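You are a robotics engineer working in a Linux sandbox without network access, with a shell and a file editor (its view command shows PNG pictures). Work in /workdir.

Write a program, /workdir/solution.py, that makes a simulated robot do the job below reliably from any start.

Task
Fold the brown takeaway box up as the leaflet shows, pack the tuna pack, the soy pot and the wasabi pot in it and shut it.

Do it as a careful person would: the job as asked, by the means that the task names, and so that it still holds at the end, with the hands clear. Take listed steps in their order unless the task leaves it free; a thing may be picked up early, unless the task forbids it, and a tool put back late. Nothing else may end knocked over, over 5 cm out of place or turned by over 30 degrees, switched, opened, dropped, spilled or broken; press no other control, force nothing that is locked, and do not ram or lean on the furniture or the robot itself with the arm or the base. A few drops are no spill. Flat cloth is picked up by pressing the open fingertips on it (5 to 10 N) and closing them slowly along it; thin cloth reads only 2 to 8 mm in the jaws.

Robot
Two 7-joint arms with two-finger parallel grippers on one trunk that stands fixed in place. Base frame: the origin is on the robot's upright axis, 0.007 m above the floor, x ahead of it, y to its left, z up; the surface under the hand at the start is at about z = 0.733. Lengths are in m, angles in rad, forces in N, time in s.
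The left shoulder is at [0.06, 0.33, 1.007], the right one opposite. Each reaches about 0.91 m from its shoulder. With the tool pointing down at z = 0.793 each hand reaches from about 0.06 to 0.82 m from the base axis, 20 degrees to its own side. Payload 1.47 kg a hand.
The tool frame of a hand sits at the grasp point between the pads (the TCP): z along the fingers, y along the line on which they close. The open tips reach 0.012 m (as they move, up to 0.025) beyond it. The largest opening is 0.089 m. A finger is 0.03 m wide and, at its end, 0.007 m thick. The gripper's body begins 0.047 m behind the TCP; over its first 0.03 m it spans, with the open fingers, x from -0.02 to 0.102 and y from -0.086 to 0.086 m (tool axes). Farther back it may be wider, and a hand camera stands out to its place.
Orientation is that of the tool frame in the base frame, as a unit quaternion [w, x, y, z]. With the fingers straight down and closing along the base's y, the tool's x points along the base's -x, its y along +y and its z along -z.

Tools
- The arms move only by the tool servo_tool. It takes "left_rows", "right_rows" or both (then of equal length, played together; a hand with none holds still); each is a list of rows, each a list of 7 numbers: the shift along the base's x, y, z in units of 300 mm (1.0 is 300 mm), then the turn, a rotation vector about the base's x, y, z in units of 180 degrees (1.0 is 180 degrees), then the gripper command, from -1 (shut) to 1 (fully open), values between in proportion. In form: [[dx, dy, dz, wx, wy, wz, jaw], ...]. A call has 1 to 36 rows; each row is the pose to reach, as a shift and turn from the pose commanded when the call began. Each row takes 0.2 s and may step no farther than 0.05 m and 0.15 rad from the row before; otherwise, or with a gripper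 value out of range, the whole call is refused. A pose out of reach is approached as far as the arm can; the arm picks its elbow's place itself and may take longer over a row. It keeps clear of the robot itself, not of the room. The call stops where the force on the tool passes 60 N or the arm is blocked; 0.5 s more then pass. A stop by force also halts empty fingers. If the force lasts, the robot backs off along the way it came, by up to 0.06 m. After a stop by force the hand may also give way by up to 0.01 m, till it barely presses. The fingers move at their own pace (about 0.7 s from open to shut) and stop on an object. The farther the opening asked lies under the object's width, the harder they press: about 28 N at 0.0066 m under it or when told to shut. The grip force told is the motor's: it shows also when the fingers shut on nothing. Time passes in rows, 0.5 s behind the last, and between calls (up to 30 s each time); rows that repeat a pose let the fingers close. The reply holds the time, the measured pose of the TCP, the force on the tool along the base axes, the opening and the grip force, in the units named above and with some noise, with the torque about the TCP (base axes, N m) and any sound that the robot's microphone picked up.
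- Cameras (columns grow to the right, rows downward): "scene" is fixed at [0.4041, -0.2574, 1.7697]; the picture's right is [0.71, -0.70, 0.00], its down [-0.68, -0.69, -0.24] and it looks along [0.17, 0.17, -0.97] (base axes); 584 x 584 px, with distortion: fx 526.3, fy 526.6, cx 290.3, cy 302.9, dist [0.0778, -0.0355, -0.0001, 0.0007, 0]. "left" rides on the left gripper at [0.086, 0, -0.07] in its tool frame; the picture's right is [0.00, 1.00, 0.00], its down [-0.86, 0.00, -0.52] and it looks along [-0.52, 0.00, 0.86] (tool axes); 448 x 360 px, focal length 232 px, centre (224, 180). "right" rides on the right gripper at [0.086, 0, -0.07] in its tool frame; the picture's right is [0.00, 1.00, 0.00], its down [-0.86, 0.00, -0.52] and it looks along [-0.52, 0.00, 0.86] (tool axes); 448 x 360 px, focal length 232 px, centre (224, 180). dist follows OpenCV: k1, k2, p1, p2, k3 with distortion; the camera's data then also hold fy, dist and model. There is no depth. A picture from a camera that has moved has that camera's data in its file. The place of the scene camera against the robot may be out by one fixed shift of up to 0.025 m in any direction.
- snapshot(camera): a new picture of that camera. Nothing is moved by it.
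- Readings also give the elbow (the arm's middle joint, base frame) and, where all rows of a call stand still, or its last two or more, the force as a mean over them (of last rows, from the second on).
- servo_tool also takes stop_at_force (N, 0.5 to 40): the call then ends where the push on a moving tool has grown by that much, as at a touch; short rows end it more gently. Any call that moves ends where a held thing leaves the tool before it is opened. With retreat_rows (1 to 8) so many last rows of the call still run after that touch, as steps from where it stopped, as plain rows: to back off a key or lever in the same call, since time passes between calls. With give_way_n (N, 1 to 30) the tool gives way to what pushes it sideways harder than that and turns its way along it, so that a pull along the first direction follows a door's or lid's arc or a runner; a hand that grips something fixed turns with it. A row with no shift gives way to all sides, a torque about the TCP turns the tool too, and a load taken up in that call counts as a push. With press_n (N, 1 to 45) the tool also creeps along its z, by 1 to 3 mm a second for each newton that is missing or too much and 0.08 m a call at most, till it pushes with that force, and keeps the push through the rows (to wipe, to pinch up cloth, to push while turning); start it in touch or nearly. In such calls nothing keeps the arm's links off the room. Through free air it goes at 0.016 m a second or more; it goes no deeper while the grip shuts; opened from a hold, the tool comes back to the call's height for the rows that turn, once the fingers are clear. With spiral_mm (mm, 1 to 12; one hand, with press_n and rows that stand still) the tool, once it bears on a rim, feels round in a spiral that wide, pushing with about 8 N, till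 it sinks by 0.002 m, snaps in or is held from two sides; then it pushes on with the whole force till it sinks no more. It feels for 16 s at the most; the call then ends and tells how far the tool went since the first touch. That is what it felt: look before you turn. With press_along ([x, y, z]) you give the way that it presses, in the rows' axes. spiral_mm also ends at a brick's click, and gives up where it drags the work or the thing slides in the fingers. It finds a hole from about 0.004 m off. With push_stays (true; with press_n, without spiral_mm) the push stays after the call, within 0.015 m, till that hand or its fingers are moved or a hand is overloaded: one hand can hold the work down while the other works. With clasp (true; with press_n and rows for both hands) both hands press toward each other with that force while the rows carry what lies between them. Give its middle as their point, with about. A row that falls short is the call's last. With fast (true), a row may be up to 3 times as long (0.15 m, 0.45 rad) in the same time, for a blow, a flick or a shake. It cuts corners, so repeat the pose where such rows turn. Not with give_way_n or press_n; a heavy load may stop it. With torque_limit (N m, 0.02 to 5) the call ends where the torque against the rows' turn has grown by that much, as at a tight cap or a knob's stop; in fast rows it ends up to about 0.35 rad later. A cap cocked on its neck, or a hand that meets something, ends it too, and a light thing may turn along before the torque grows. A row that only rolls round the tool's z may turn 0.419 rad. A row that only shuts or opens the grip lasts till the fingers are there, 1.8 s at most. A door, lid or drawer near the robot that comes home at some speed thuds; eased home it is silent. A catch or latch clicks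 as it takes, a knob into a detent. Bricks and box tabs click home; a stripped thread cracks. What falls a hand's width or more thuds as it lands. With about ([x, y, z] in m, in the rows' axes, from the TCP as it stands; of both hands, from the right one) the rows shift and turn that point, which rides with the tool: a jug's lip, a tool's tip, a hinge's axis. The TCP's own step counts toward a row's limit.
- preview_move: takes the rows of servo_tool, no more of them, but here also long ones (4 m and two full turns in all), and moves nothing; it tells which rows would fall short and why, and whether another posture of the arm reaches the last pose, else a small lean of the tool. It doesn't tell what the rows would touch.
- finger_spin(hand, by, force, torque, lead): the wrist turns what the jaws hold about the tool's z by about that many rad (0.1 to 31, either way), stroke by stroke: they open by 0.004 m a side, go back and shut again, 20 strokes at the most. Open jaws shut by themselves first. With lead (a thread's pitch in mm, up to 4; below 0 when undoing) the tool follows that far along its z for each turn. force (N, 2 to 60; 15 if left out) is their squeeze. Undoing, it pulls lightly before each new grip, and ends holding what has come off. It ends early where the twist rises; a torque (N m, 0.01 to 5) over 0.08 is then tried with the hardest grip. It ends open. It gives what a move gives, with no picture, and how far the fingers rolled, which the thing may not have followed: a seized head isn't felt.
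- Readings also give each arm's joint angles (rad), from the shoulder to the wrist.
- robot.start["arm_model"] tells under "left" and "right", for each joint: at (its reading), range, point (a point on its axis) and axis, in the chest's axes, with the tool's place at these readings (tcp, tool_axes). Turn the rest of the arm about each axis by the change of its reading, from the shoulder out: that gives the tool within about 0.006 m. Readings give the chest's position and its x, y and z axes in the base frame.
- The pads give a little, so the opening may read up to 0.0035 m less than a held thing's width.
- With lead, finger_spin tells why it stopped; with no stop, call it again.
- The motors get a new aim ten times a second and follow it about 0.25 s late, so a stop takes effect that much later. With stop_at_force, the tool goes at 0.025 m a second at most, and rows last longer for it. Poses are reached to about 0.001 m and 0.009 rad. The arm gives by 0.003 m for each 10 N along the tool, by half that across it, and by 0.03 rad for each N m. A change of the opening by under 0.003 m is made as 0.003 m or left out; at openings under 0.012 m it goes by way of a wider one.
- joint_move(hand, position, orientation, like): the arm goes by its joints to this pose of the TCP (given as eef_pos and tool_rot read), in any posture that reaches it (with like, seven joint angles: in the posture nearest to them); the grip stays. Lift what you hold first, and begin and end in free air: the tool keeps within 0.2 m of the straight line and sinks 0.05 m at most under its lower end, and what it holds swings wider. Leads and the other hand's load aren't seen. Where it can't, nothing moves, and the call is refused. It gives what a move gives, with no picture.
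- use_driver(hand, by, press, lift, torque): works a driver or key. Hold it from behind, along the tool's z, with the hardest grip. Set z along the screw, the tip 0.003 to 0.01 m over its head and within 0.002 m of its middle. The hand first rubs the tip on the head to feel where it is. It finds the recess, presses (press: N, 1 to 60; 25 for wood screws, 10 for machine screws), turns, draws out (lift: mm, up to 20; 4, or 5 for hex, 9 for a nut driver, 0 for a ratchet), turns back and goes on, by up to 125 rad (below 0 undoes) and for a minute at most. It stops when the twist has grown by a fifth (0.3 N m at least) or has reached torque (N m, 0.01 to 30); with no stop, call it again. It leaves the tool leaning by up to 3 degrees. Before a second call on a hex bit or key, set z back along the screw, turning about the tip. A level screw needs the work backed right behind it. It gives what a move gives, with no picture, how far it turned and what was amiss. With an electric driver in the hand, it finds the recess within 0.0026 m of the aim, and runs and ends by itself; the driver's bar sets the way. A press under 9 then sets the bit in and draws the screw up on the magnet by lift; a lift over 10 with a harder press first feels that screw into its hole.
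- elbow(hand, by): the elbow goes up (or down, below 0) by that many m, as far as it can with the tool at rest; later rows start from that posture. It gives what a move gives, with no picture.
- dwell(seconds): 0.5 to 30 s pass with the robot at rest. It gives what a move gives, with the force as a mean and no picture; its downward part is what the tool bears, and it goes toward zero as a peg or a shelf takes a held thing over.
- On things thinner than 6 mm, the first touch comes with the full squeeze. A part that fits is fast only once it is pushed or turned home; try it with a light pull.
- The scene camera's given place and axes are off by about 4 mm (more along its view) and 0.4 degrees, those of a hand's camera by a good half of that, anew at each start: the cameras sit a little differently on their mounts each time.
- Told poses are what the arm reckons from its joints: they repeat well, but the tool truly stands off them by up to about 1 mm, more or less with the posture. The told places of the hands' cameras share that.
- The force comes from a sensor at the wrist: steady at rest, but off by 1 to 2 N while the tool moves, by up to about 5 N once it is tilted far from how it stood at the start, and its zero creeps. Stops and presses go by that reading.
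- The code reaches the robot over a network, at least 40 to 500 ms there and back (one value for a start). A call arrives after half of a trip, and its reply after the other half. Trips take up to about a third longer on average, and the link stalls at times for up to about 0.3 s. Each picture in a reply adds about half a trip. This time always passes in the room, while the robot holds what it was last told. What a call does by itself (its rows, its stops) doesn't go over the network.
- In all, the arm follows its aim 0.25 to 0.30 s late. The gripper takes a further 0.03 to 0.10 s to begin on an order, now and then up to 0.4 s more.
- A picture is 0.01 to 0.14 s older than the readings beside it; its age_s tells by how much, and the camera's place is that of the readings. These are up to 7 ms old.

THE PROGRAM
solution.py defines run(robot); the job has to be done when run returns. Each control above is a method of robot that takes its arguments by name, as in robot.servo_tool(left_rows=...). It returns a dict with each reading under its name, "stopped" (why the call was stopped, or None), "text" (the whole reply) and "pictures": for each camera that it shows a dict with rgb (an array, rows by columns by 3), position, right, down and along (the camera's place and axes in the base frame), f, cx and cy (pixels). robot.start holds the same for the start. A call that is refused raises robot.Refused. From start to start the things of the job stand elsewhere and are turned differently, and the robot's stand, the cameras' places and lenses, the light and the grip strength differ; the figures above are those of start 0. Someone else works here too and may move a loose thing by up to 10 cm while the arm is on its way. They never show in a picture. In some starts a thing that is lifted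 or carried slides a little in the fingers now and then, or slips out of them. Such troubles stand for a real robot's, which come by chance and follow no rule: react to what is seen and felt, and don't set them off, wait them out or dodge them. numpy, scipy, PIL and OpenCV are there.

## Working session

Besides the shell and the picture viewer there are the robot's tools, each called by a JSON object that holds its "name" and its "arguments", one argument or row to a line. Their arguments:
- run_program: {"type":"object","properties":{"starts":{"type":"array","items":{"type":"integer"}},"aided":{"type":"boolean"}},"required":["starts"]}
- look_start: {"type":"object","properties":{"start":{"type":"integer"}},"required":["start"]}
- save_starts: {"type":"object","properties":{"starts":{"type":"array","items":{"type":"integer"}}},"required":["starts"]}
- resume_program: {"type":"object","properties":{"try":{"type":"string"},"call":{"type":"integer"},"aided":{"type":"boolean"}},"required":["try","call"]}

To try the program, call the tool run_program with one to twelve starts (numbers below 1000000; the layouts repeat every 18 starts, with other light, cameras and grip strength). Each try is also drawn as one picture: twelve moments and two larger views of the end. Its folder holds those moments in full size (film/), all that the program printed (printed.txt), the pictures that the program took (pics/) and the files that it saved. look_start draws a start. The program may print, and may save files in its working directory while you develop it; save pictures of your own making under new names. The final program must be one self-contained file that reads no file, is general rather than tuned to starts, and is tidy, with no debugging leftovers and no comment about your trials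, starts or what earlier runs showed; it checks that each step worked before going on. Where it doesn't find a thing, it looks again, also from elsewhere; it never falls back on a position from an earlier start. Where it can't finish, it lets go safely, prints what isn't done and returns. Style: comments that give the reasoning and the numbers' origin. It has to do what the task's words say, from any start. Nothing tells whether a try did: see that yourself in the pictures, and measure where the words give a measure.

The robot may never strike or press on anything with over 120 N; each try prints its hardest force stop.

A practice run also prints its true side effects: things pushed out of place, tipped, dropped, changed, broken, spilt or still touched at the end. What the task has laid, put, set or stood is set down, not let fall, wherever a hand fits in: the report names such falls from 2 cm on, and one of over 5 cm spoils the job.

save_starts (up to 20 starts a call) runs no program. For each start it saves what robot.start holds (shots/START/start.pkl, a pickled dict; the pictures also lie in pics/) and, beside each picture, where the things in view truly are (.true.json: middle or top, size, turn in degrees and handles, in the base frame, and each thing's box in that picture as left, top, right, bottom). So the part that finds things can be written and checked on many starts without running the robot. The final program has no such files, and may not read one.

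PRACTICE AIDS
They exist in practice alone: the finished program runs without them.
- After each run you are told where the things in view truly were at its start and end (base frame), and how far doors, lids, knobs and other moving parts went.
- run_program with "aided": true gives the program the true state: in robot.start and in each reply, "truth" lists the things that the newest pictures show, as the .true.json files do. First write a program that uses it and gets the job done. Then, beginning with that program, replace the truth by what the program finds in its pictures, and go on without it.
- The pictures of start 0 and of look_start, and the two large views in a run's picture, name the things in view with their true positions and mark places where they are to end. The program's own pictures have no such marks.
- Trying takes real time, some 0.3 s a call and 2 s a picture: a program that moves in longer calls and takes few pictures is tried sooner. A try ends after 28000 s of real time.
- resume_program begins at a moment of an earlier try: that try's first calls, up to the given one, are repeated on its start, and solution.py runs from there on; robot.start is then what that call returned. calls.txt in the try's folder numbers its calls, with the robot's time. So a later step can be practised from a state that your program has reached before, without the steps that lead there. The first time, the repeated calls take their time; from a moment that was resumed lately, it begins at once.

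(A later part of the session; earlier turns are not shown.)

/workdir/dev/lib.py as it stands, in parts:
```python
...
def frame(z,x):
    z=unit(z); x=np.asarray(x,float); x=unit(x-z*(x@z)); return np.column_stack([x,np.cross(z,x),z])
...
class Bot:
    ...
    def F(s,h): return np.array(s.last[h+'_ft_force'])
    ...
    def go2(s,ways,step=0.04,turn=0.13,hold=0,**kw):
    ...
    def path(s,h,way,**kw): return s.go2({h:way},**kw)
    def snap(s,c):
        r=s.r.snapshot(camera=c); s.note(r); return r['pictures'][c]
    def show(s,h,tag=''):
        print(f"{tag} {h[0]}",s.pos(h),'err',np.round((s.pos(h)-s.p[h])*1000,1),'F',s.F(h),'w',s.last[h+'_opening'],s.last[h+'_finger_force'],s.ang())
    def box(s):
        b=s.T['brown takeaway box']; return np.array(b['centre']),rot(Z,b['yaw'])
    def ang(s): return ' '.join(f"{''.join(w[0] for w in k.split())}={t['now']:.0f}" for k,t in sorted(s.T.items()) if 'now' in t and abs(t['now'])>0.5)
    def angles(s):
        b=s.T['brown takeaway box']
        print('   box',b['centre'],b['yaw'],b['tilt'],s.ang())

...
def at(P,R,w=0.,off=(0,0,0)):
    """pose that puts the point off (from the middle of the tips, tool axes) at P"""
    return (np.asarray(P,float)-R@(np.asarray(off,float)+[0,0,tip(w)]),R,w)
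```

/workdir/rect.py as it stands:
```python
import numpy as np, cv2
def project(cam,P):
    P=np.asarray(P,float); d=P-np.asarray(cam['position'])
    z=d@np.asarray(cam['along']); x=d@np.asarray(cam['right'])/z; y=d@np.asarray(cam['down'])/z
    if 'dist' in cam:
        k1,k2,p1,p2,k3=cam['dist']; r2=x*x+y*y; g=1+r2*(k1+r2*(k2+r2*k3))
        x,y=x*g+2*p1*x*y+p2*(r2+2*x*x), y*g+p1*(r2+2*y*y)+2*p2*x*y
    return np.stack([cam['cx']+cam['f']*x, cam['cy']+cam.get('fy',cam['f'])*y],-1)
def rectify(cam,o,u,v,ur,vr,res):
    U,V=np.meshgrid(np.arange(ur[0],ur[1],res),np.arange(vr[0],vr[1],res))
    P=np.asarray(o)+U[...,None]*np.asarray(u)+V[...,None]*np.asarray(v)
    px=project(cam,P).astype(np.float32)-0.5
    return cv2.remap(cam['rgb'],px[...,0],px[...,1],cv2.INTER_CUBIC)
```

```bash
cd /workdir; tail -3 runs/012_start1/calls.txt; cat > dev/e3.py <<'E'
def run(robot):
    B=Bot(robot); B.snap('scene')
    c,Rb=B.box(); z0=B.T['brown takeaway box']['foot_top_z'][0]+0.0007
    def W(x,y,z): return np.array([c[0],c[1],z0])+Rb@[x,y,z]
    bx,by=Rb[:,0],Rb[:,1]
    B.go('left',hold=6,press_n=20,push_stays=True,press_along=[0,0,-1])
    hx=0.0865;Y0=0
    R=frame(-Z,bx)
    def go(*a,**k): B.go2({'right':[a]},**k)
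    go(*at(W(0.17,0,0.06),R));go(*at(W(0.17,0,0.003),R));go(*at(W(0.148,0,0.003),R))
    def push(a,rr=0.04):
        a=np.radians(a)
        if a<1.57: return at(W(hx+0.0515*np.cos(a)+0.0015*np.sin(a),Y0,0.0015+0.0515*np.sin(a)-0.012),R,off=(-0.015,0,0))
        return at(W(hx+rr*np.cos(a)+0.0015*np.sin(a),Y0,max(0.001,0.0015+rr*np.sin(a)-0.0015*np.cos(a))),R,off=(-0.015,0,0))
    for a in [45,60,75,90,105,115,125,135]:
        now=int(B.T['right side']['now'])
        B.path('right',[push(b) for b in list(range(now,a,5))+[a]],step=0.004,hold=2); B.show('right',f'arc {a}')
        B.path('right',[push(b) for b in range(a,a-40,-5)],step=0.004,hold=2);  B.angles()
        if a==115:
            robot.dwell(seconds=20); B.angles()
            B.path('right',[push(b) for b in list(range(now,a,5))+[a]],step=0.004,hold=2); B.show('right',f'arc {a}')
            B.go('right',hold=35);B.go('right',hold=35);B.go('right',hold=35); B.show('right',f'arc {a}')
            B.path('right',[push(b) for b in range(a,a-40,-5)],step=0.004,hold=2);  B.angles()
    B.snap('scene')
    robot.dwell(seconds=30); B.snap('right');B.angles()
E
cat dev/lib.py dev/e3.py > solution.py
```

```text
36 77.2 s snapshot
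37 98.1 s dwell
38 98.3 s snapshot
```

{"name": "resume_program", "arguments": {
  "try": "012_start1",
  "call": 35,
  "aided": true
}}

```text
start 1: the program ran to its end; ended at 235 s after 30 calls; force stops 0; side effects: takeaway is still touched; takeaway right side is still touched; picture: runs/013_start1/film.png
truly, at the start (base frame, m): brown takeaway box middle [0.523, -0.13, 0.746], turned 177.0 degrees; tuna pack middle [0.501, 0.191, 0.758], turned 39.0 degrees; brown takeaway box inside top [0.523, -0.132, 0.747], turned 177.0 degrees; soy pot middle [0.457, 0.244, 0.759], turned 39.0 degrees; wasabi pot middle [0.412, 0.3, 0.759], turned 39.0 degrees; grinder nut middle [0.415, 0.442, 0.911], turned -87.0 degrees; grinder head middle [0.415, 0.442, 0.88], turned -87.0 degrees; brown takeaway box right side middle [0.411, -0.125, 0.746], turned to 0.0 degrees (shut 90.0, open 0.0); grinder barrel middle [0.415, 0.442, 0.816], turned -87.0 degrees; brown takeaway box right back ear middle [0.406, -0.241, 0.746], turned to 0.1 degrees (shut 90.0, open 0.0); brown takeaway box back wall middle [0.518, -0.247, 0.746], turned to 0.0 degrees (shut 90.0, open 0.0); brown takeaway box right front ear middle [0.417, -0.007, 0.746], turned to -0.0 degrees (shut 90.0, open 0.0); order tray middle [0.457, 0.244, 0.748], turned 39.0 degrees; brown takeaway box front wall middle [0.529, -0.013, 0.746], turned to 0.1 degrees (shut 90.0, open 0.0); grinder foot middle [0.415, 0.442, 0.828], turned -87.0 degrees; brown takeaway box wall top middle [0.531, 0.016, 0.746], turned to 0.0 degrees (shut 90.0, open 0.0)
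truly, at the end (base frame, m): brown takeaway box middle [0.537, -0.132, 0.746], turned 178.0 degrees; tuna pack middle [0.501, 0.191, 0.758], turned 39.0 degrees; soy pot middle [0.457, 0.244, 0.759], turned 39.0 degrees; wasabi pot middle [0.412, 0.3, 0.759], turned 39.0 degrees; brown takeaway box right side middle [0.453, -0.128, 0.772], turned to 95.1 degrees (shut 90.0, open 0.0); brown takeaway box left side middle [0.649, -0.136, 0.746], turned to 0.0 degrees (shut 90.0, open 0.0); brown takeaway box left front ear middle [0.653, -0.019, 0.746], turned to 0.0 degrees (shut 90.0, open 0.0); brown takeaway box front wall middle [0.542, -0.014, 0.746], turned to 0.0 degrees (shut 90.0, open 0.0); brown takeaway box right front ear middle [0.457, -0.011, 0.771], turned to 0.0 degrees (shut 90.0, open 0.0); brown takeaway box right back ear middle [0.448, -0.245, 0.771], turned to 0.1 degrees (shut 90.0, open 0.0); brown takeaway box wall top middle [0.543, 0.014, 0.746], turned to -0.0 degrees (shut 90.0, open 0.0); brown takeaway box left back ear middle [0.644, -0.253, 0.746], turned to 0.1 degrees (shut 90.0, open 0.0); brown takeaway box back wall middle [0.532, -0.249, 0.746], turned to 0.0 degrees (shut 90.0, open 0.0); brown takeaway box inner wall middle [0.544, 0.043, 0.746], turned to -0.0 degrees (shut 90.0, open 0.0); brown takeaway box right lid wing middle [0.426, -0.36, 0.746], turned to 0.0 degrees (shut 90.0, open 0.0); box leaflet middle [0.802, 0.043, 0.877], turned -87.0 degrees
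truly, parts that move: brown takeaway box right side turns from 90 (shut) to 0 (open) degrees: 0 at the start, 0 to 129.6 on the way, 95.1 at the end; brown takeaway box right back ear turns from 90 (shut) to 0 (open) degrees: 0.1 at the start, 0.1 to 0.1 on the way, 0.1 at the end; brown takeaway box back wall turns from 90 (shut) to 0 (open) degrees: 0 at the start, 0 to 0 on the way, 0 at the end; brown takeaway box right front ear turns from 90 (shut) to 0 (open) degrees: -0 at the start, -0 to 0.1 on the way, 0 at the end; brown takeaway box front wall turns from 90 (shut) to 0 (open) degrees: 0.1 at the start, 0 to 0.1 on the way, 0 at the end; brown takeaway box wall top turns from 90 (shut) to 0 (open) degrees: 0 at the start, 0 to 0 on the way, -0 at the end; brown takeaway box left side turns from 90 (shut) to 0 (open) degrees: 0 at the start, 0 to 0.1 on the way, 0 at the end; brown takeaway box left front ear turns from 90 (shut) to 0 (open) degrees: -0 at the start, -0 to 0.1 on the way, 0 at the end
arc 45 r [ 0.392  -0.1254  0.7945] err [-3.1 -0.3 -0.4] F [-5.  -0.2 -0.6] w 0.0 22.2 rs=38
   box [0.534, -0.131, 0.746] 178.0 0 rs=20
arc 60 r [ 0.402  -0.1257  0.8037] err [-3.5 -0.2  0.6] F [-8.3 -0.9  3.1] w 0.0 21.6 rs=51
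   box [0.536, -0.131, 0.746] 178.0 0 rs=24
arc 75 r [ 0.4162 -0.1253  0.8091] err [-1.6  0.6  0.9] F [-4.6  0.7  0.8] w 0.0 22.2 rs=70
   box [0.536, -0.131, 0.746] 178.0 0 rs=35
arc 90 r [ 0.4298 -0.1261  0.8112] err [-1.3  0.3  0.7] F [-3.8  1.   0.8] w 0.0 22.0 rs=86
   box [0.536, -0.131, 0.746] 178.0 0 rs=50
arc 105 r [ 0.4407 -0.1267  0.8102] err [-0.8  0.1  0.7] F [-4.1  0.2  2.1] w 0.0 22.3 rs=100
   box [0.536, -0.131, 0.746] 178.0 0 rs=66
arc 115 r [ 0.4471 -0.1268  0.8085] err [-1.   0.2  1.2] F [-3.5 -0.8  2.3] w 0.0 21.5 rs=110
   box [0.536, -0.131, 0.746] 178.0 0 rs=76
   box [0.536, -0.131, 0.746] 178.0 0 rs=76
arc 115 r [ 0.4471 -0.127   0.8087] err [-1.   0.   1.4] F [-3.7 -0.8  1.6] w 0.0 21.9 rs=109
arc 115 r [ 0.4473 -0.1269  0.8087] err [-0.8  0.1  1.4] F [-3.1 -0.4  1.3] w 0.0 21.8 rs=109
   box [0.537, -0.132, 0.746] 178.0 0 rs=75
arc 125 r [ 0.4544 -0.1271  0.8057] err [0.1 0.1 1.6] F [-2.  -0.3  2.3] w 0.0 22.2 rs=120
   box [0.537, -0.132, 0.746] 178.0 0 rs=86
arc 135 r [ 0.4594 -0.1269  0.8015] err [-0.4  0.5  1.7] F [-2.4  0.1  2.9] w 0.0 21.5 rs=130
   box [0.537, -0.132, 0.746] 178.0 0 rs=95
   box [0.537, -0.132, 0.746] 178.0 0 rs=95
```

```bash
cd /workdir; python3 - <<'E'
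s=open('dev/e3.py').read()
i=s.index("    for a in [45,60")
s=s[:i]+'''    for a in [90,115,115,135,150,165]:
        now=int(B.T['right side']['now'])
        B.path('right',[push(b) for b in list(range(now,a,5))+[a]],step=0.004,hold=2); B.show('right',f'arc {a}')
        b=a
        while True:
            B.path('right',[push(b-7),push(b-15)],step=0.004,hold=2); b-=15
            print('    ',b,B.F('right'),B.ang())
            if B.T['right side']['now']>b+3: break
        if a==135:
            robot.dwell(seconds=30); B.angles()
            robot.dwell(seconds=30); B.angles()
'''
open('dev/e3.py','w').write(s)
E
cat dev/lib.py dev/e3.py > solution.py
```

```text
(no output)
```

{"name": "resume_program", "arguments": {
  "try": "012_start1",
  "call": 35,
  "aided": true
}}

```text
start 1: the program ran to its end; ended at 243 s after 43 calls; force stops 0; side effects: takeaway is still touched; picture: runs/014_start1/film.png
truly, at the start (base frame, m): brown takeaway box middle [0.523, -0.13, 0.746], turned 177.0 degrees; tuna pack middle [0.501, 0.191, 0.758], turned 39.0 degrees; brown takeaway box inside top [0.523, -0.132, 0.747], turned 177.0 degrees; soy pot middle [0.457, 0.244, 0.759], turned 39.0 degrees; wasabi pot middle [0.412, 0.3, 0.759], turned 39.0 degrees; grinder nut middle [0.415, 0.442, 0.911], turned -87.0 degrees; grinder head middle [0.415, 0.442, 0.88], turned -87.0 degrees; brown takeaway box right side middle [0.411, -0.125, 0.746], turned to 0.0 degrees (shut 90.0, open 0.0); grinder barrel middle [0.415, 0.442, 0.816], turned -87.0 degrees; brown takeaway box right back ear middle [0.406, -0.241, 0.746], turned to 0.1 degrees (shut 90.0, open 0.0); brown takeaway box back wall middle [0.518, -0.247, 0.746], turned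 to 0.0 degrees (shut 90.0, open 0.0); brown takeaway box right front ear middle [0.417, -0.007, 0.746], turned to -0.0 degrees (shut 90.0, open 0.0); order tray middle [0.457, 0.244, 0.748], turned 39.0 degrees; brown takeaway box front wall middle [0.529, -0.013, 0.746], turned to 0.1 degrees (shut 90.0, open 0.0); grinder foot middle [0.415, 0.442, 0.828], turned -87.0 degrees; brown takeaway box wall top middle [0.531, 0.016, 0.746], turned to 0.0 degrees (shut 90.0, open 0.0)
truly, at the end (base frame, m): brown takeaway box middle [0.537, -0.132, 0.746], turned 178.0 degrees; tuna pack middle [0.501, 0.191, 0.758], turned 39.0 degrees; brown takeaway box inside top [0.537, -0.134, 0.747], turned 178.0 degrees; soy pot middle [0.457, 0.244, 0.759], turned 39.0 degrees; wasabi pot middle [0.412, 0.3, 0.759], turned 39.0 degrees; brown takeaway box right side middle [0.448, -0.128, 0.772], turned to 85.5 degrees (shut 90.0, open 0.0); brown takeaway box left side middle [0.649, -0.136, 0.746], turned to 0.0 degrees (shut 90.0, open 0.0); brown takeaway box front wall middle [0.541, -0.015, 0.746], turned to 0.0 degrees (shut 90.0, open 0.0); brown takeaway box right front ear middle [0.438, -0.014, 0.77], turned to -29.3 degrees (shut 90.0, open 0.0); brown takeaway box right back ear middle [0.43, -0.241, 0.77], turned to -29.2 degrees (shut 90.0, open 0.0); brown takeaway box wall top middle [0.542, 0.014, 0.746], turned to -0.0 degrees (shut 90.0, open 0.0); brown takeaway box left back ear middle [0.644, -0.253, 0.746], turned to 0.1 degrees (shut 90.0, open 0.0); brown takeaway box back wall middle [0.532, -0.249, 0.746], turned to 0.0 degrees (shut 90.0, open 0.0); brown takeaway box inner wall middle [0.544, 0.043, 0.746], turned to -0.0 degrees (shut 90.0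, open 0.0); brown takeaway box right lid wing middle [0.426, -0.36, 0.746], turned to 0.0 degrees (shut 90.0, open 0.0); box leaflet middle [0.802, 0.043, 0.877], turned -87.0 degrees
truly, parts that move: brown takeaway box right side turns from 90 (shut) to 0 (open) degrees: 0 at the start, 0 to 153.8 on the way, 85.5 at the end; brown takeaway box right back ear turns from 90 (shut) to 0 (open) degrees: 0.1 at the start, -51.9 to 0.1 on the way, -29.2 at the end; brown takeaway box back wall turns from 90 (shut) to 0 (open) degrees: 0 at the start, 0 to 0 on the way, 0 at the end; brown takeaway box right front ear turns from 90 (shut) to 0 (open) degrees: -0 at the start, -52 to 0.1 on the way, -29.3 at the end; brown takeaway box front wall turns from 90 (shut) to 0 (open) degrees: 0.1 at the start, 0 to 0.1 on the way, 0 at the end; brown takeaway box wall top turns from 90 (shut) to 0 (open) degrees: 0 at the start, 0 to 0 on the way, -0 at the end; brown takeaway box left side turns from 90 (shut) to 0 (open) degrees: 0.1 at the start, 0 to 0.1 on the way, 0 at the end; brown takeaway box left front ear turns from 90 (shut) to 0 (open) degrees: 0.1 at the start, 0 to 0.1 on the way, 0 at the end
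arc 90 r [ 0.4296 -0.1256  0.8113] err [-1.5  0.8  0.8] F [-3.9  0.5  0.8] w 0.0 22.1 rs=86
     75 [-1.9 -0.4 -0.3] rs=72
     60 [-1.1  0.4 -0.3] rs=56
     45 [0.  0.  0.1] rs=43
     30 [0.  0.2 0. ] rs=43
arc 115 r [ 0.4474 -0.1273  0.8083] err [-0.7 -0.3  1. ] F [-3.7 -0.5  2. ] w 0.0 21.9 rs=110
     100 [-2.6 -0.7 -0.2] rs=96
     85 [-1.1  0.  -0.2] rs=82
     70 [-0.5  0.1 -0.2] rs=66
     55 [ 0.   0.1 -0.1] rs=57
     40 [ 0.1  0.1 -0.1] rs=57
arc 115 r [ 0.4475 -0.1268  0.8082] err [-0.6  0.2  0.9] F [-3.6 -0.3  1.3] w 0.0 21.8 rs=110
     100 [-1.9  0.1 -0.2] rs=96
     85 [-1.2  0.2  0. ] rs=82
     70 [-0.9  0.4 -0.1] rs=67
     55 [ 0.1  0.1 -0.1] rs=60
arc 135 r [ 0.4601 -0.1272  0.8017] err [0.3 0.2 1.9] F [-2.3  0.1  2.7] w 0.0 22.6 rs=131
     120 [-2.   0.   1.2] rs=116
     105 [-1.5  0.2  0. ] rs=101
     90 [-1.2 -0.1 -0.3] rs=87
     75 [-0.4  0.1  0. ] rs=72
     60 [-0.1  0.   0. ] rs=69
   box [0.536, -0.132, 0.746] 178.0 0 rs=69
   box [0.536, -0.132, 0.746] 178.0 0 rs=69
arc 150 r [ 0.4655 -0.127   0.7956] err [-0.9  0.6  3.8] F [-6.2 -1.2  8.7] w 0.0 22.2 rbe=-16 rfe=-16 rs=142
     135 [-1.   0.3  2.2] rbe=-3 rfe=-3 rs=132
     120 [-2.1 -0.5  0.6] rbe=-3 rfe=-3 rs=116
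     105 [-1.8 -0.7  0.2] rbe=-3 rfe=-3 rs=101
     90 [-0.4  0.2 -0.1] rbe=-3 rfe=-3 rs=87
     75 [ 0.1 -0.1  0. ] rbe=-3 rfe=-3 rs=78
     60 [0.1 0.1 0. ] rbe=-3 rfe=-3 rs=78
arc 165 r [ 0.4698 -0.1272  0.7886] err [-1.   0.6  6.3] F [-8.  -2.5 13.9] w 0.0 21.5 rbe=-52 rfe=-52 rs=154
     150 [-1.5  0.4  2.5] rbe=-35 rfe=-35 rs=146
     135 [-1.5 -0.2  1. ] rbe=-29 rfe=-29 rs=131
     120 [-1.1  0.2  0.2] rbe=-29 rfe=-29 rs=115
     105 [-0.8 -0.4  0.1] rbe=-29 rfe=-29 rs=100
     90 [-0.4 -0.3  0. ] rbe=-29 rfe=-29 rs=87
     75 [0.  0.  0.1] rbe=-29 rfe=-29 rs=86
```

```bash
cd /workdir
python3 -c "
from rect import *
import json,pickle
from PIL import Image,ImageDraw
out=[]
res=0.0028
for i in range(18):
    T={t['name']:t for t in json.load(open(f'shots/{i}/pics/000_scene.true.json'))['things']}
    z=T['brown takeaway box']['foot_top_z'][0]
    cam=pickle.load(open(f'shots/{i}/start.pkl','rb'))['pictures']['scene']
    im=Image.fromarray(rectify(cam,[0,0,z],[0,-1,0],[-1,0,0],(-.6,1.0),(-1.0,-.2),res)).point(lambda v:int(255*(v/255)**0.75))
    d=ImageDraw.Draw(im)
    for x in np.arange(.3,1,.1): d.line([(0,(1-x)/res),(8 if round(x,1)!=.5 else 600,(1-x)/res)],fill='cyan'); d.text((10,(1-x)/res-5),f'{x:.1f}',fill='cyan')
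    for y in np.arange(-.8,.6,.2): d.line([((.6-y)/res,0),((.6-y)/res,8 if abs(y)>.01 else 300)],fill='cyan'); d.text(((.6-y)/res-8,10),f'{y:.1f}',fill='blue')
    d.text((540,270),str(i),fill='yellow')
    out.append(np.array(im))
Image.fromarray(np.vstack([np.hstack(out[k*3:k*3+3]) for k in range(6)])).save('v/rect.png')
"
```

```text
(no output)
```

View /workdir/v/rect.png

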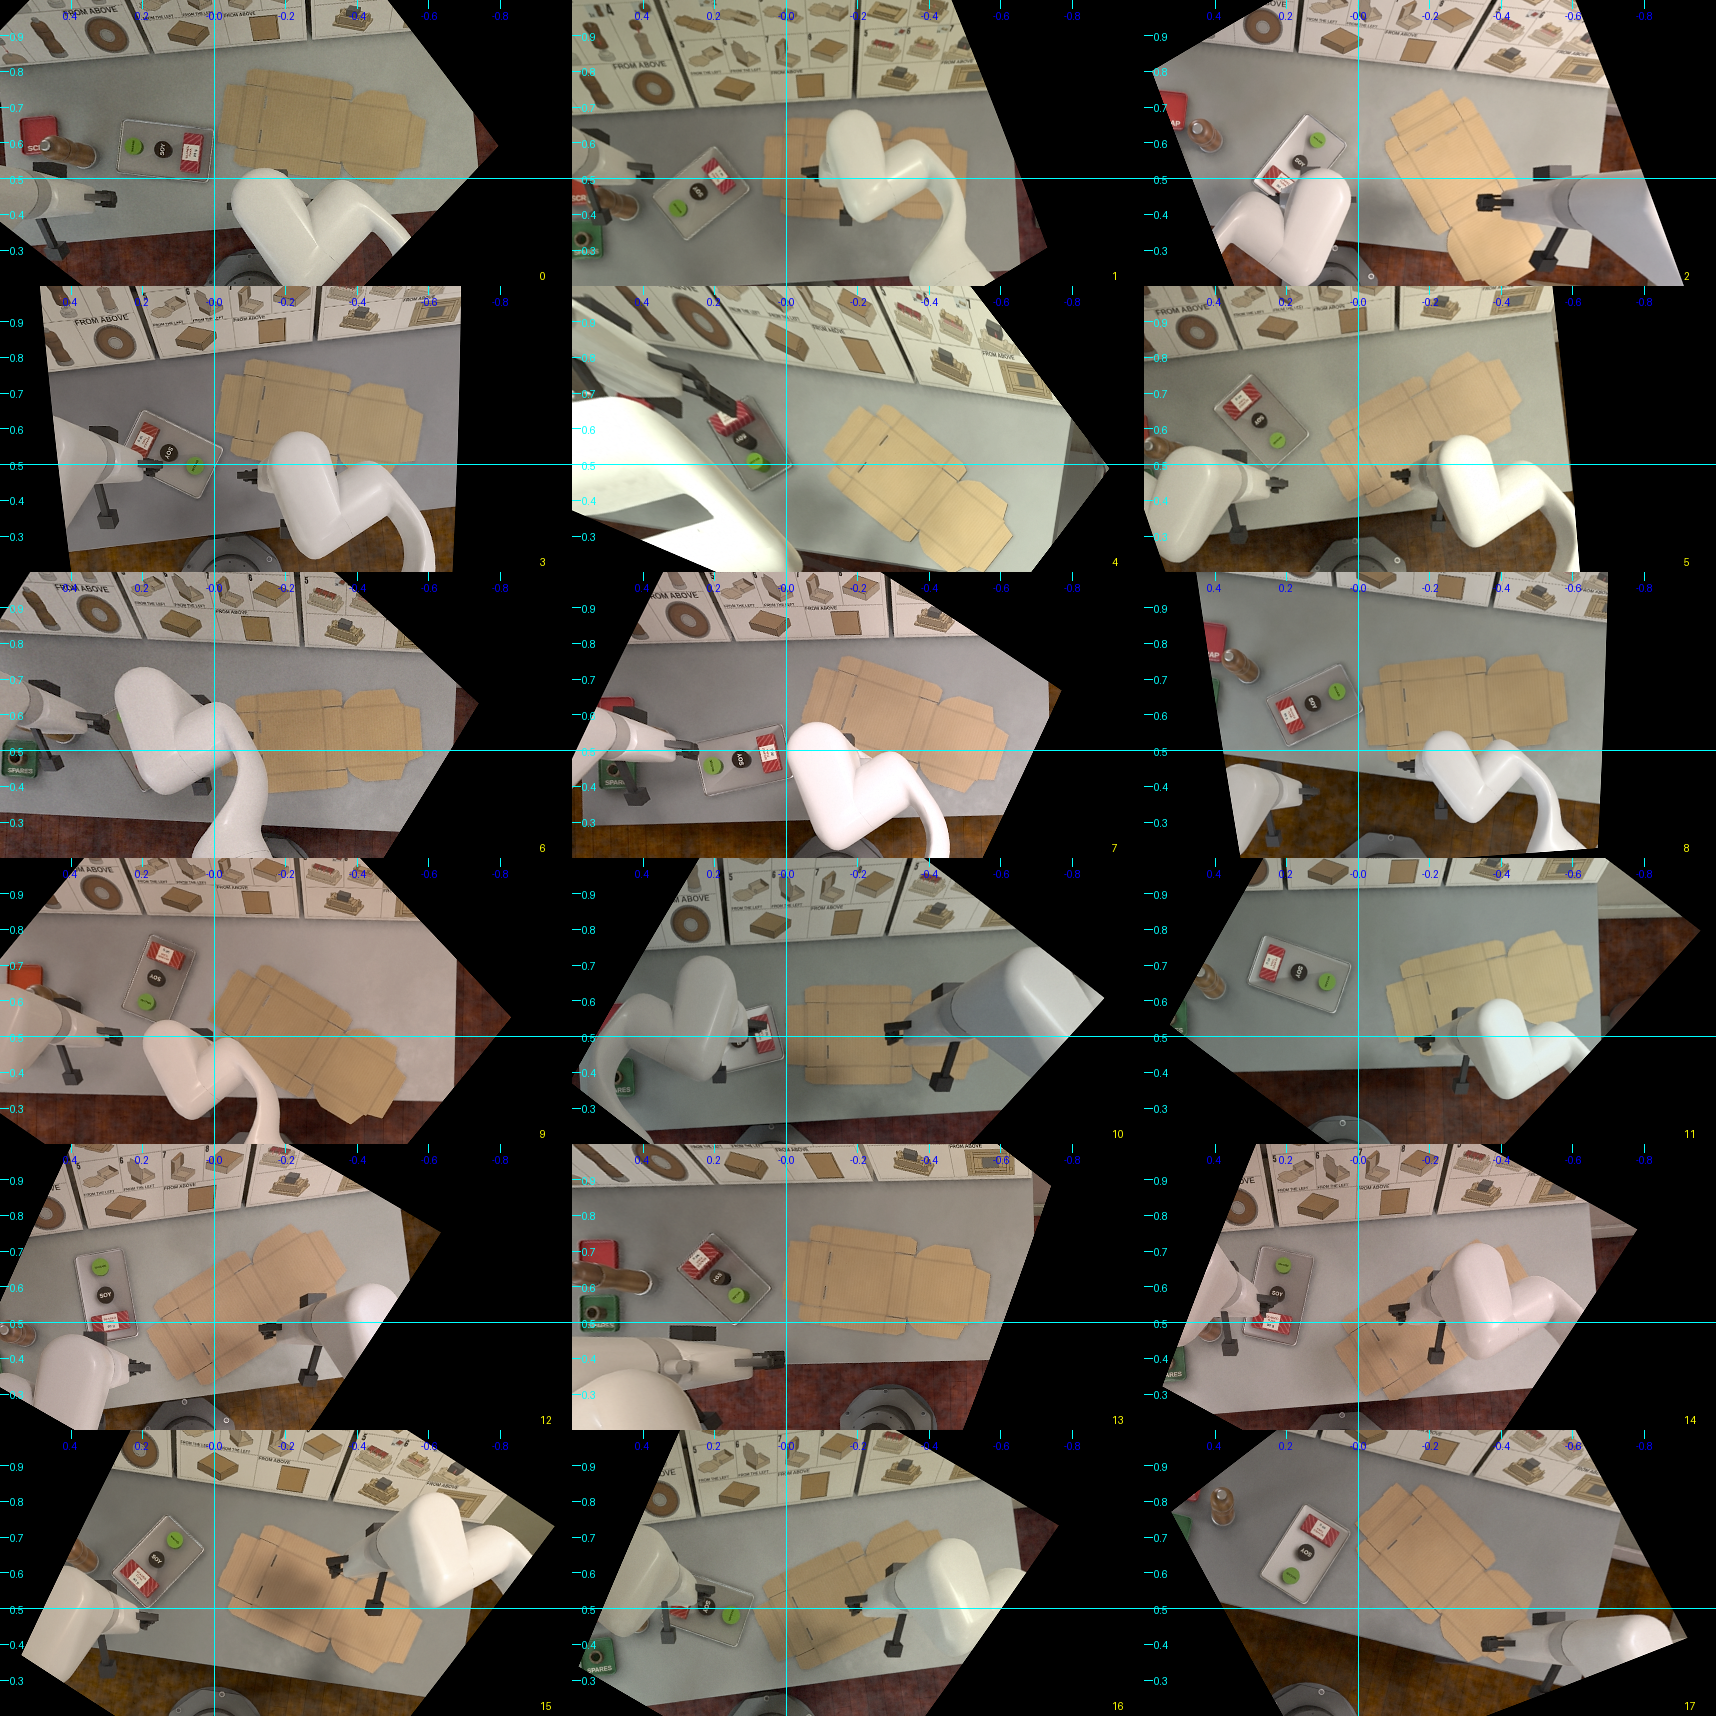

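```bash
cd /workdir; cat > dev/lib.py <<'E'
import numpy as np, cv2, pickle, time, re
from scipy.spatial.transform import Rotation as Rot
np.set_printoptions(precision=4, suppress=True, linewidth=170)
HANDS=('left','right')
def unit(v):
    v=np.asarray(v,float); return v/np.linalg.norm(v)
def rot(axis,deg): return Rot.from_rotvec(unit(axis)*np.radians(deg)).as_matrix()
def frame(z,x):
    z=unit(z); x=np.asarray(x,float); x=unit(x-z*(x@z)); return np.column_stack([x,np.cross(z,x),z])
def quat2R(q): return Rot.from_quat([q[1],q[2],q[3],q[0]]).as_matrix()
def R2quat(R):
    q=Rot.from_matrix(R).as_quat(); return [float(q[3]),float(q[0]),float(q[1]),float(q[2])]
def sind(a): return np.sin(np.radians(a))
def cosd(a): return np.cos(np.radians(a))
X,Y,Z=np.eye(3)
DOWN=frame(-Z,-X)
def jaw(w): return float(np.clip(w/0.089*2-1,-1,1))
def tip(w): return 0.0125+np.sqrt(0.055**2-(w/2-0.009)**2)-0.042
def at(P,R,w=0.,off=(0,0,0)):
    return (np.asarray(P,float)-R@(np.asarray(off,float)+[0,0,tip(w)]),R,w)
def low(R,w):
    """how far the lowest corner of the tips lies under their middle"""
    return abs(R[2,0])*0.012+abs(R[2,1])*(w/2+0.006)
LOG=open('log.txt','w')
def say(*a):
    print(*a,file=LOG,flush=True)
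class Bot:
    def __init__(s,robot):
        s.r=robot; s.last=robot.start; s.T={}; s.hist=[]
        s.p={};s.R={};s.w={}; s.n=0
        for h in HANDS:
            s.sync(h); s.w[h]=s.last[h+'_opening'] if s.last[h+'_finger_force']<15 else 0.
        s.note(robot.start)
    def note(s,rep):
        for t in s.T.values(): t['old']=True
        for t in rep.get('truth',[]):
            s.T[t['name'].replace('brown takeaway box ','')]=dict(t)
    def sync(s,h):
        s.p[h]=np.array(s.last[h+'_eef_pos']); s.R[h]=quat2R(s.last[h+'_tool_rot'])
    def pos(s,h): return np.array(s.last[h+'_eef_pos'])
    def ori(s,h): return quat2R(s.last[h+'_tool_rot'])
    def F(s,h): return np.array(s.last[h+'_ft_force'])
    def play(s,paths,solo=False,**kw):
        n=max(len(v) for v in paths.values())
        moving=list(paths)
        paths={h:list(v)+[v[-1]]*(n-len(v)) for h,v in paths.items()}
        if not solo:
            for h in HANDS: paths.setdefault(h,[s.cur(h)]*n)
        while n>0:
            a={}
            k=max(s.nrows(s.cur(h),v[0],0.049,0.149) for h,v in paths.items())
            if k>1:
                paths={h:s.seg(s.cur(h),v[0],k)+v[1:] for h,v in paths.items()}; n+=k-1
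            for h,v in paths.items():
                a[h+'_rows']=[[*map(float,(p-s.p[h])/0.3),*map(float,Rot.from_matrix(R@s.R[h].T).as_rotvec()/np.pi),jaw(w)] for p,R,w in v[:36]]
            s.last=s.r.servo_tool(**a,**kw); s.note(s.last); s.n+=1
            done=min(n,36); st=s.last['stopped'] or ''
            odd=[l for l in s.last['text'].split('\n') if not l.startswith(('t:','left_','right_','chest','left joints allow','right joints allow'))]
            short=any('out of reach' in l for l in odd)
            m=re.search(r'in row (\d+)',st)
            if m: done=int(m.group(1))
            for h,v in paths.items():
                s.p[h],s.R[h],s.w[h]=v[done-1]
                if 'measured one' in st or (h in moving and (st or short or 'press_n' in kw or 'give_way_n' in kw)): s.sync(h)
            odd=[l for l in odd if 'as much as was asked' not in l]
            if odd: say('   !',s.n,[l[:260] for l in odd])
            if short or (st and 'held thing' not in st):
                s.ok=False; return s.last
            if st: done-=1
            paths={h:v[done:] for h,v in paths.items()}; n-=done
        s.ok=True
        return s.last
    def seg(s,a,b,n):
        rv=Rot.from_matrix(b[1]@a[1].T).as_rotvec()
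        return [(a[0]+(b[0]-a[0])*t,Rot.from_rotvec(rv*t).as_matrix()@a[1],a[2]+(b[2]-a[2])*t) for t in np.arange(1,n+1)/n]
    def nrows(s,a,b,step,turn):
        return max(1,int(np.ceil(max(np.linalg.norm(b[0]-a[0])/step,np.linalg.norm(Rot.from_matrix(b[1]@a[1].T).as_rotvec())/turn)-1e-9)))
    def cur(s,h): return (s.p[h],s.R[h],s.w[h])
    def go2(s,ways,step=0.04,turn=0.13,hold=0,**kw):
        cur={h:s.cur(h) for h in ways}; out={h:[] for h in ways}
        for i in range(max(len(v) for v in ways.values())):
            nx={}
            for h,v in ways.items():
                t=v[min(i,len(v)-1)]; t=tuple(t)+(None,)*(3-len(t))
                nx[h]=tuple(c if x is None else (np.asarray(x,float) if k<2 else x) for k,(c,x) in enumerate(zip(cur[h],t)))
            n=max(s.nrows(cur[h],nx[h],step,turn) for h in ways)
            for h in ways: out[h]+=s.seg(cur[h],nx[h],n)
            cur=nx
        for h in ways: out[h]+=[out[h][-1]]*hold
        return s.play(out,**kw)
    def go(s,h,p=None,R=None,w=None,**kw): return s.go2({h:[(p,R,w)]},**kw)
    def path(s,h,way,**kw): return s.go2({h:way},**kw)
    def snap(s,c):
        r=s.r.snapshot(camera=c); s.note(r); s.n+=1; return r['pictures'][c]
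    def show(s,h,tag=''):
        b=s.T.get('brown takeaway box',{})
        for k in (HANDS if h=='both' else [h]):
            say(f"{len(s.hist)}/{s.n} {tag} {k[0]}",'err',np.round((s.pos(k)-s.p[k])*1000,1),'F',s.F(k),'w',s.last[k+'_opening'],s.last[k+'_finger_force'],*([s.ang(),b.get('centre'),b.get('yaw'),b.get('tilt')] if h!='both' or k=='right' else []))
        s.hist.append((tag,{k:v for k,v in s.last.items() if k!='pictures'},pickle.loads(pickle.dumps(s.T))))
        pickle.dump(s.hist,open('hist.pkl','wb'))
    def box(s):
        b=s.T['brown takeaway box']; return np.array(b['centre']),rot(Z,b['yaw'])
    def ang(s): return ' '.join(f"{''.join(w[0] for w in k.split())}{'~' if t.get('old') else '='}{t['now']:.0f}" for k,t in sorted(s.T.items()) if 'now' in t and abs(t['now'])>1.5)
E
cat > dev/e4.py <<'E'
def run(robot):
    B=Bot(robot)
    c,Rb=B.box(); z0=B.T['brown takeaway box']['foot_top_z'][0]
    def W(x,y,z): return np.array([c[0],c[1],z0])+Rb@[x,y,z]
    B.go('right',*at(W(0,0.05,0.015),DOWN,0.089))
    B.go('right',B.p['right']-0.03*Z,step=0.002,stop_at_force=2)
    p=B.p['right']
    B.go('right',p-0.008*Z,hold=1);B.show('right','press')
    B.go('right',p-0.008*Z+[0,-0.02,0],step=0.005,hold=2);B.show('right','drag')
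    B.go('right',p-0.008*Z+[0,-0.05,0],step=0.005,hold=2);B.show('right','drag'); F=B.F('right'); mt=np.hypot(*F[:2])/F[2]
    moved=B.box()[0]-c
    B.go('right',p+[0,-0.05,0.05]); c,Rb=B.box()
    B.go('right',*at(W(-0.17,0.0,0.05),DOWN,0.089))
    B.go('right',B.p['right']-0.07*Z,step=0.003,stop_at_force=2)
    p=B.p['right']
    B.go('right',p-0.006*Z,hold=1);B.show('right','press')
    B.go('right',p-0.006*Z+Rb[:,1]*0.03,step=0.005,hold=2);B.show('right','drag'); F=B.F('right')
    print('table mu %.2f pad mu %.2f'%(mt,np.hypot(*F[:2])/F[2]),moved,B.T['brown takeaway box']['size'])
    B.go('right',p+0.05*Z)
E
cat dev/lib.py dev/e4.py > solution.py
```

```text
(no output)
```

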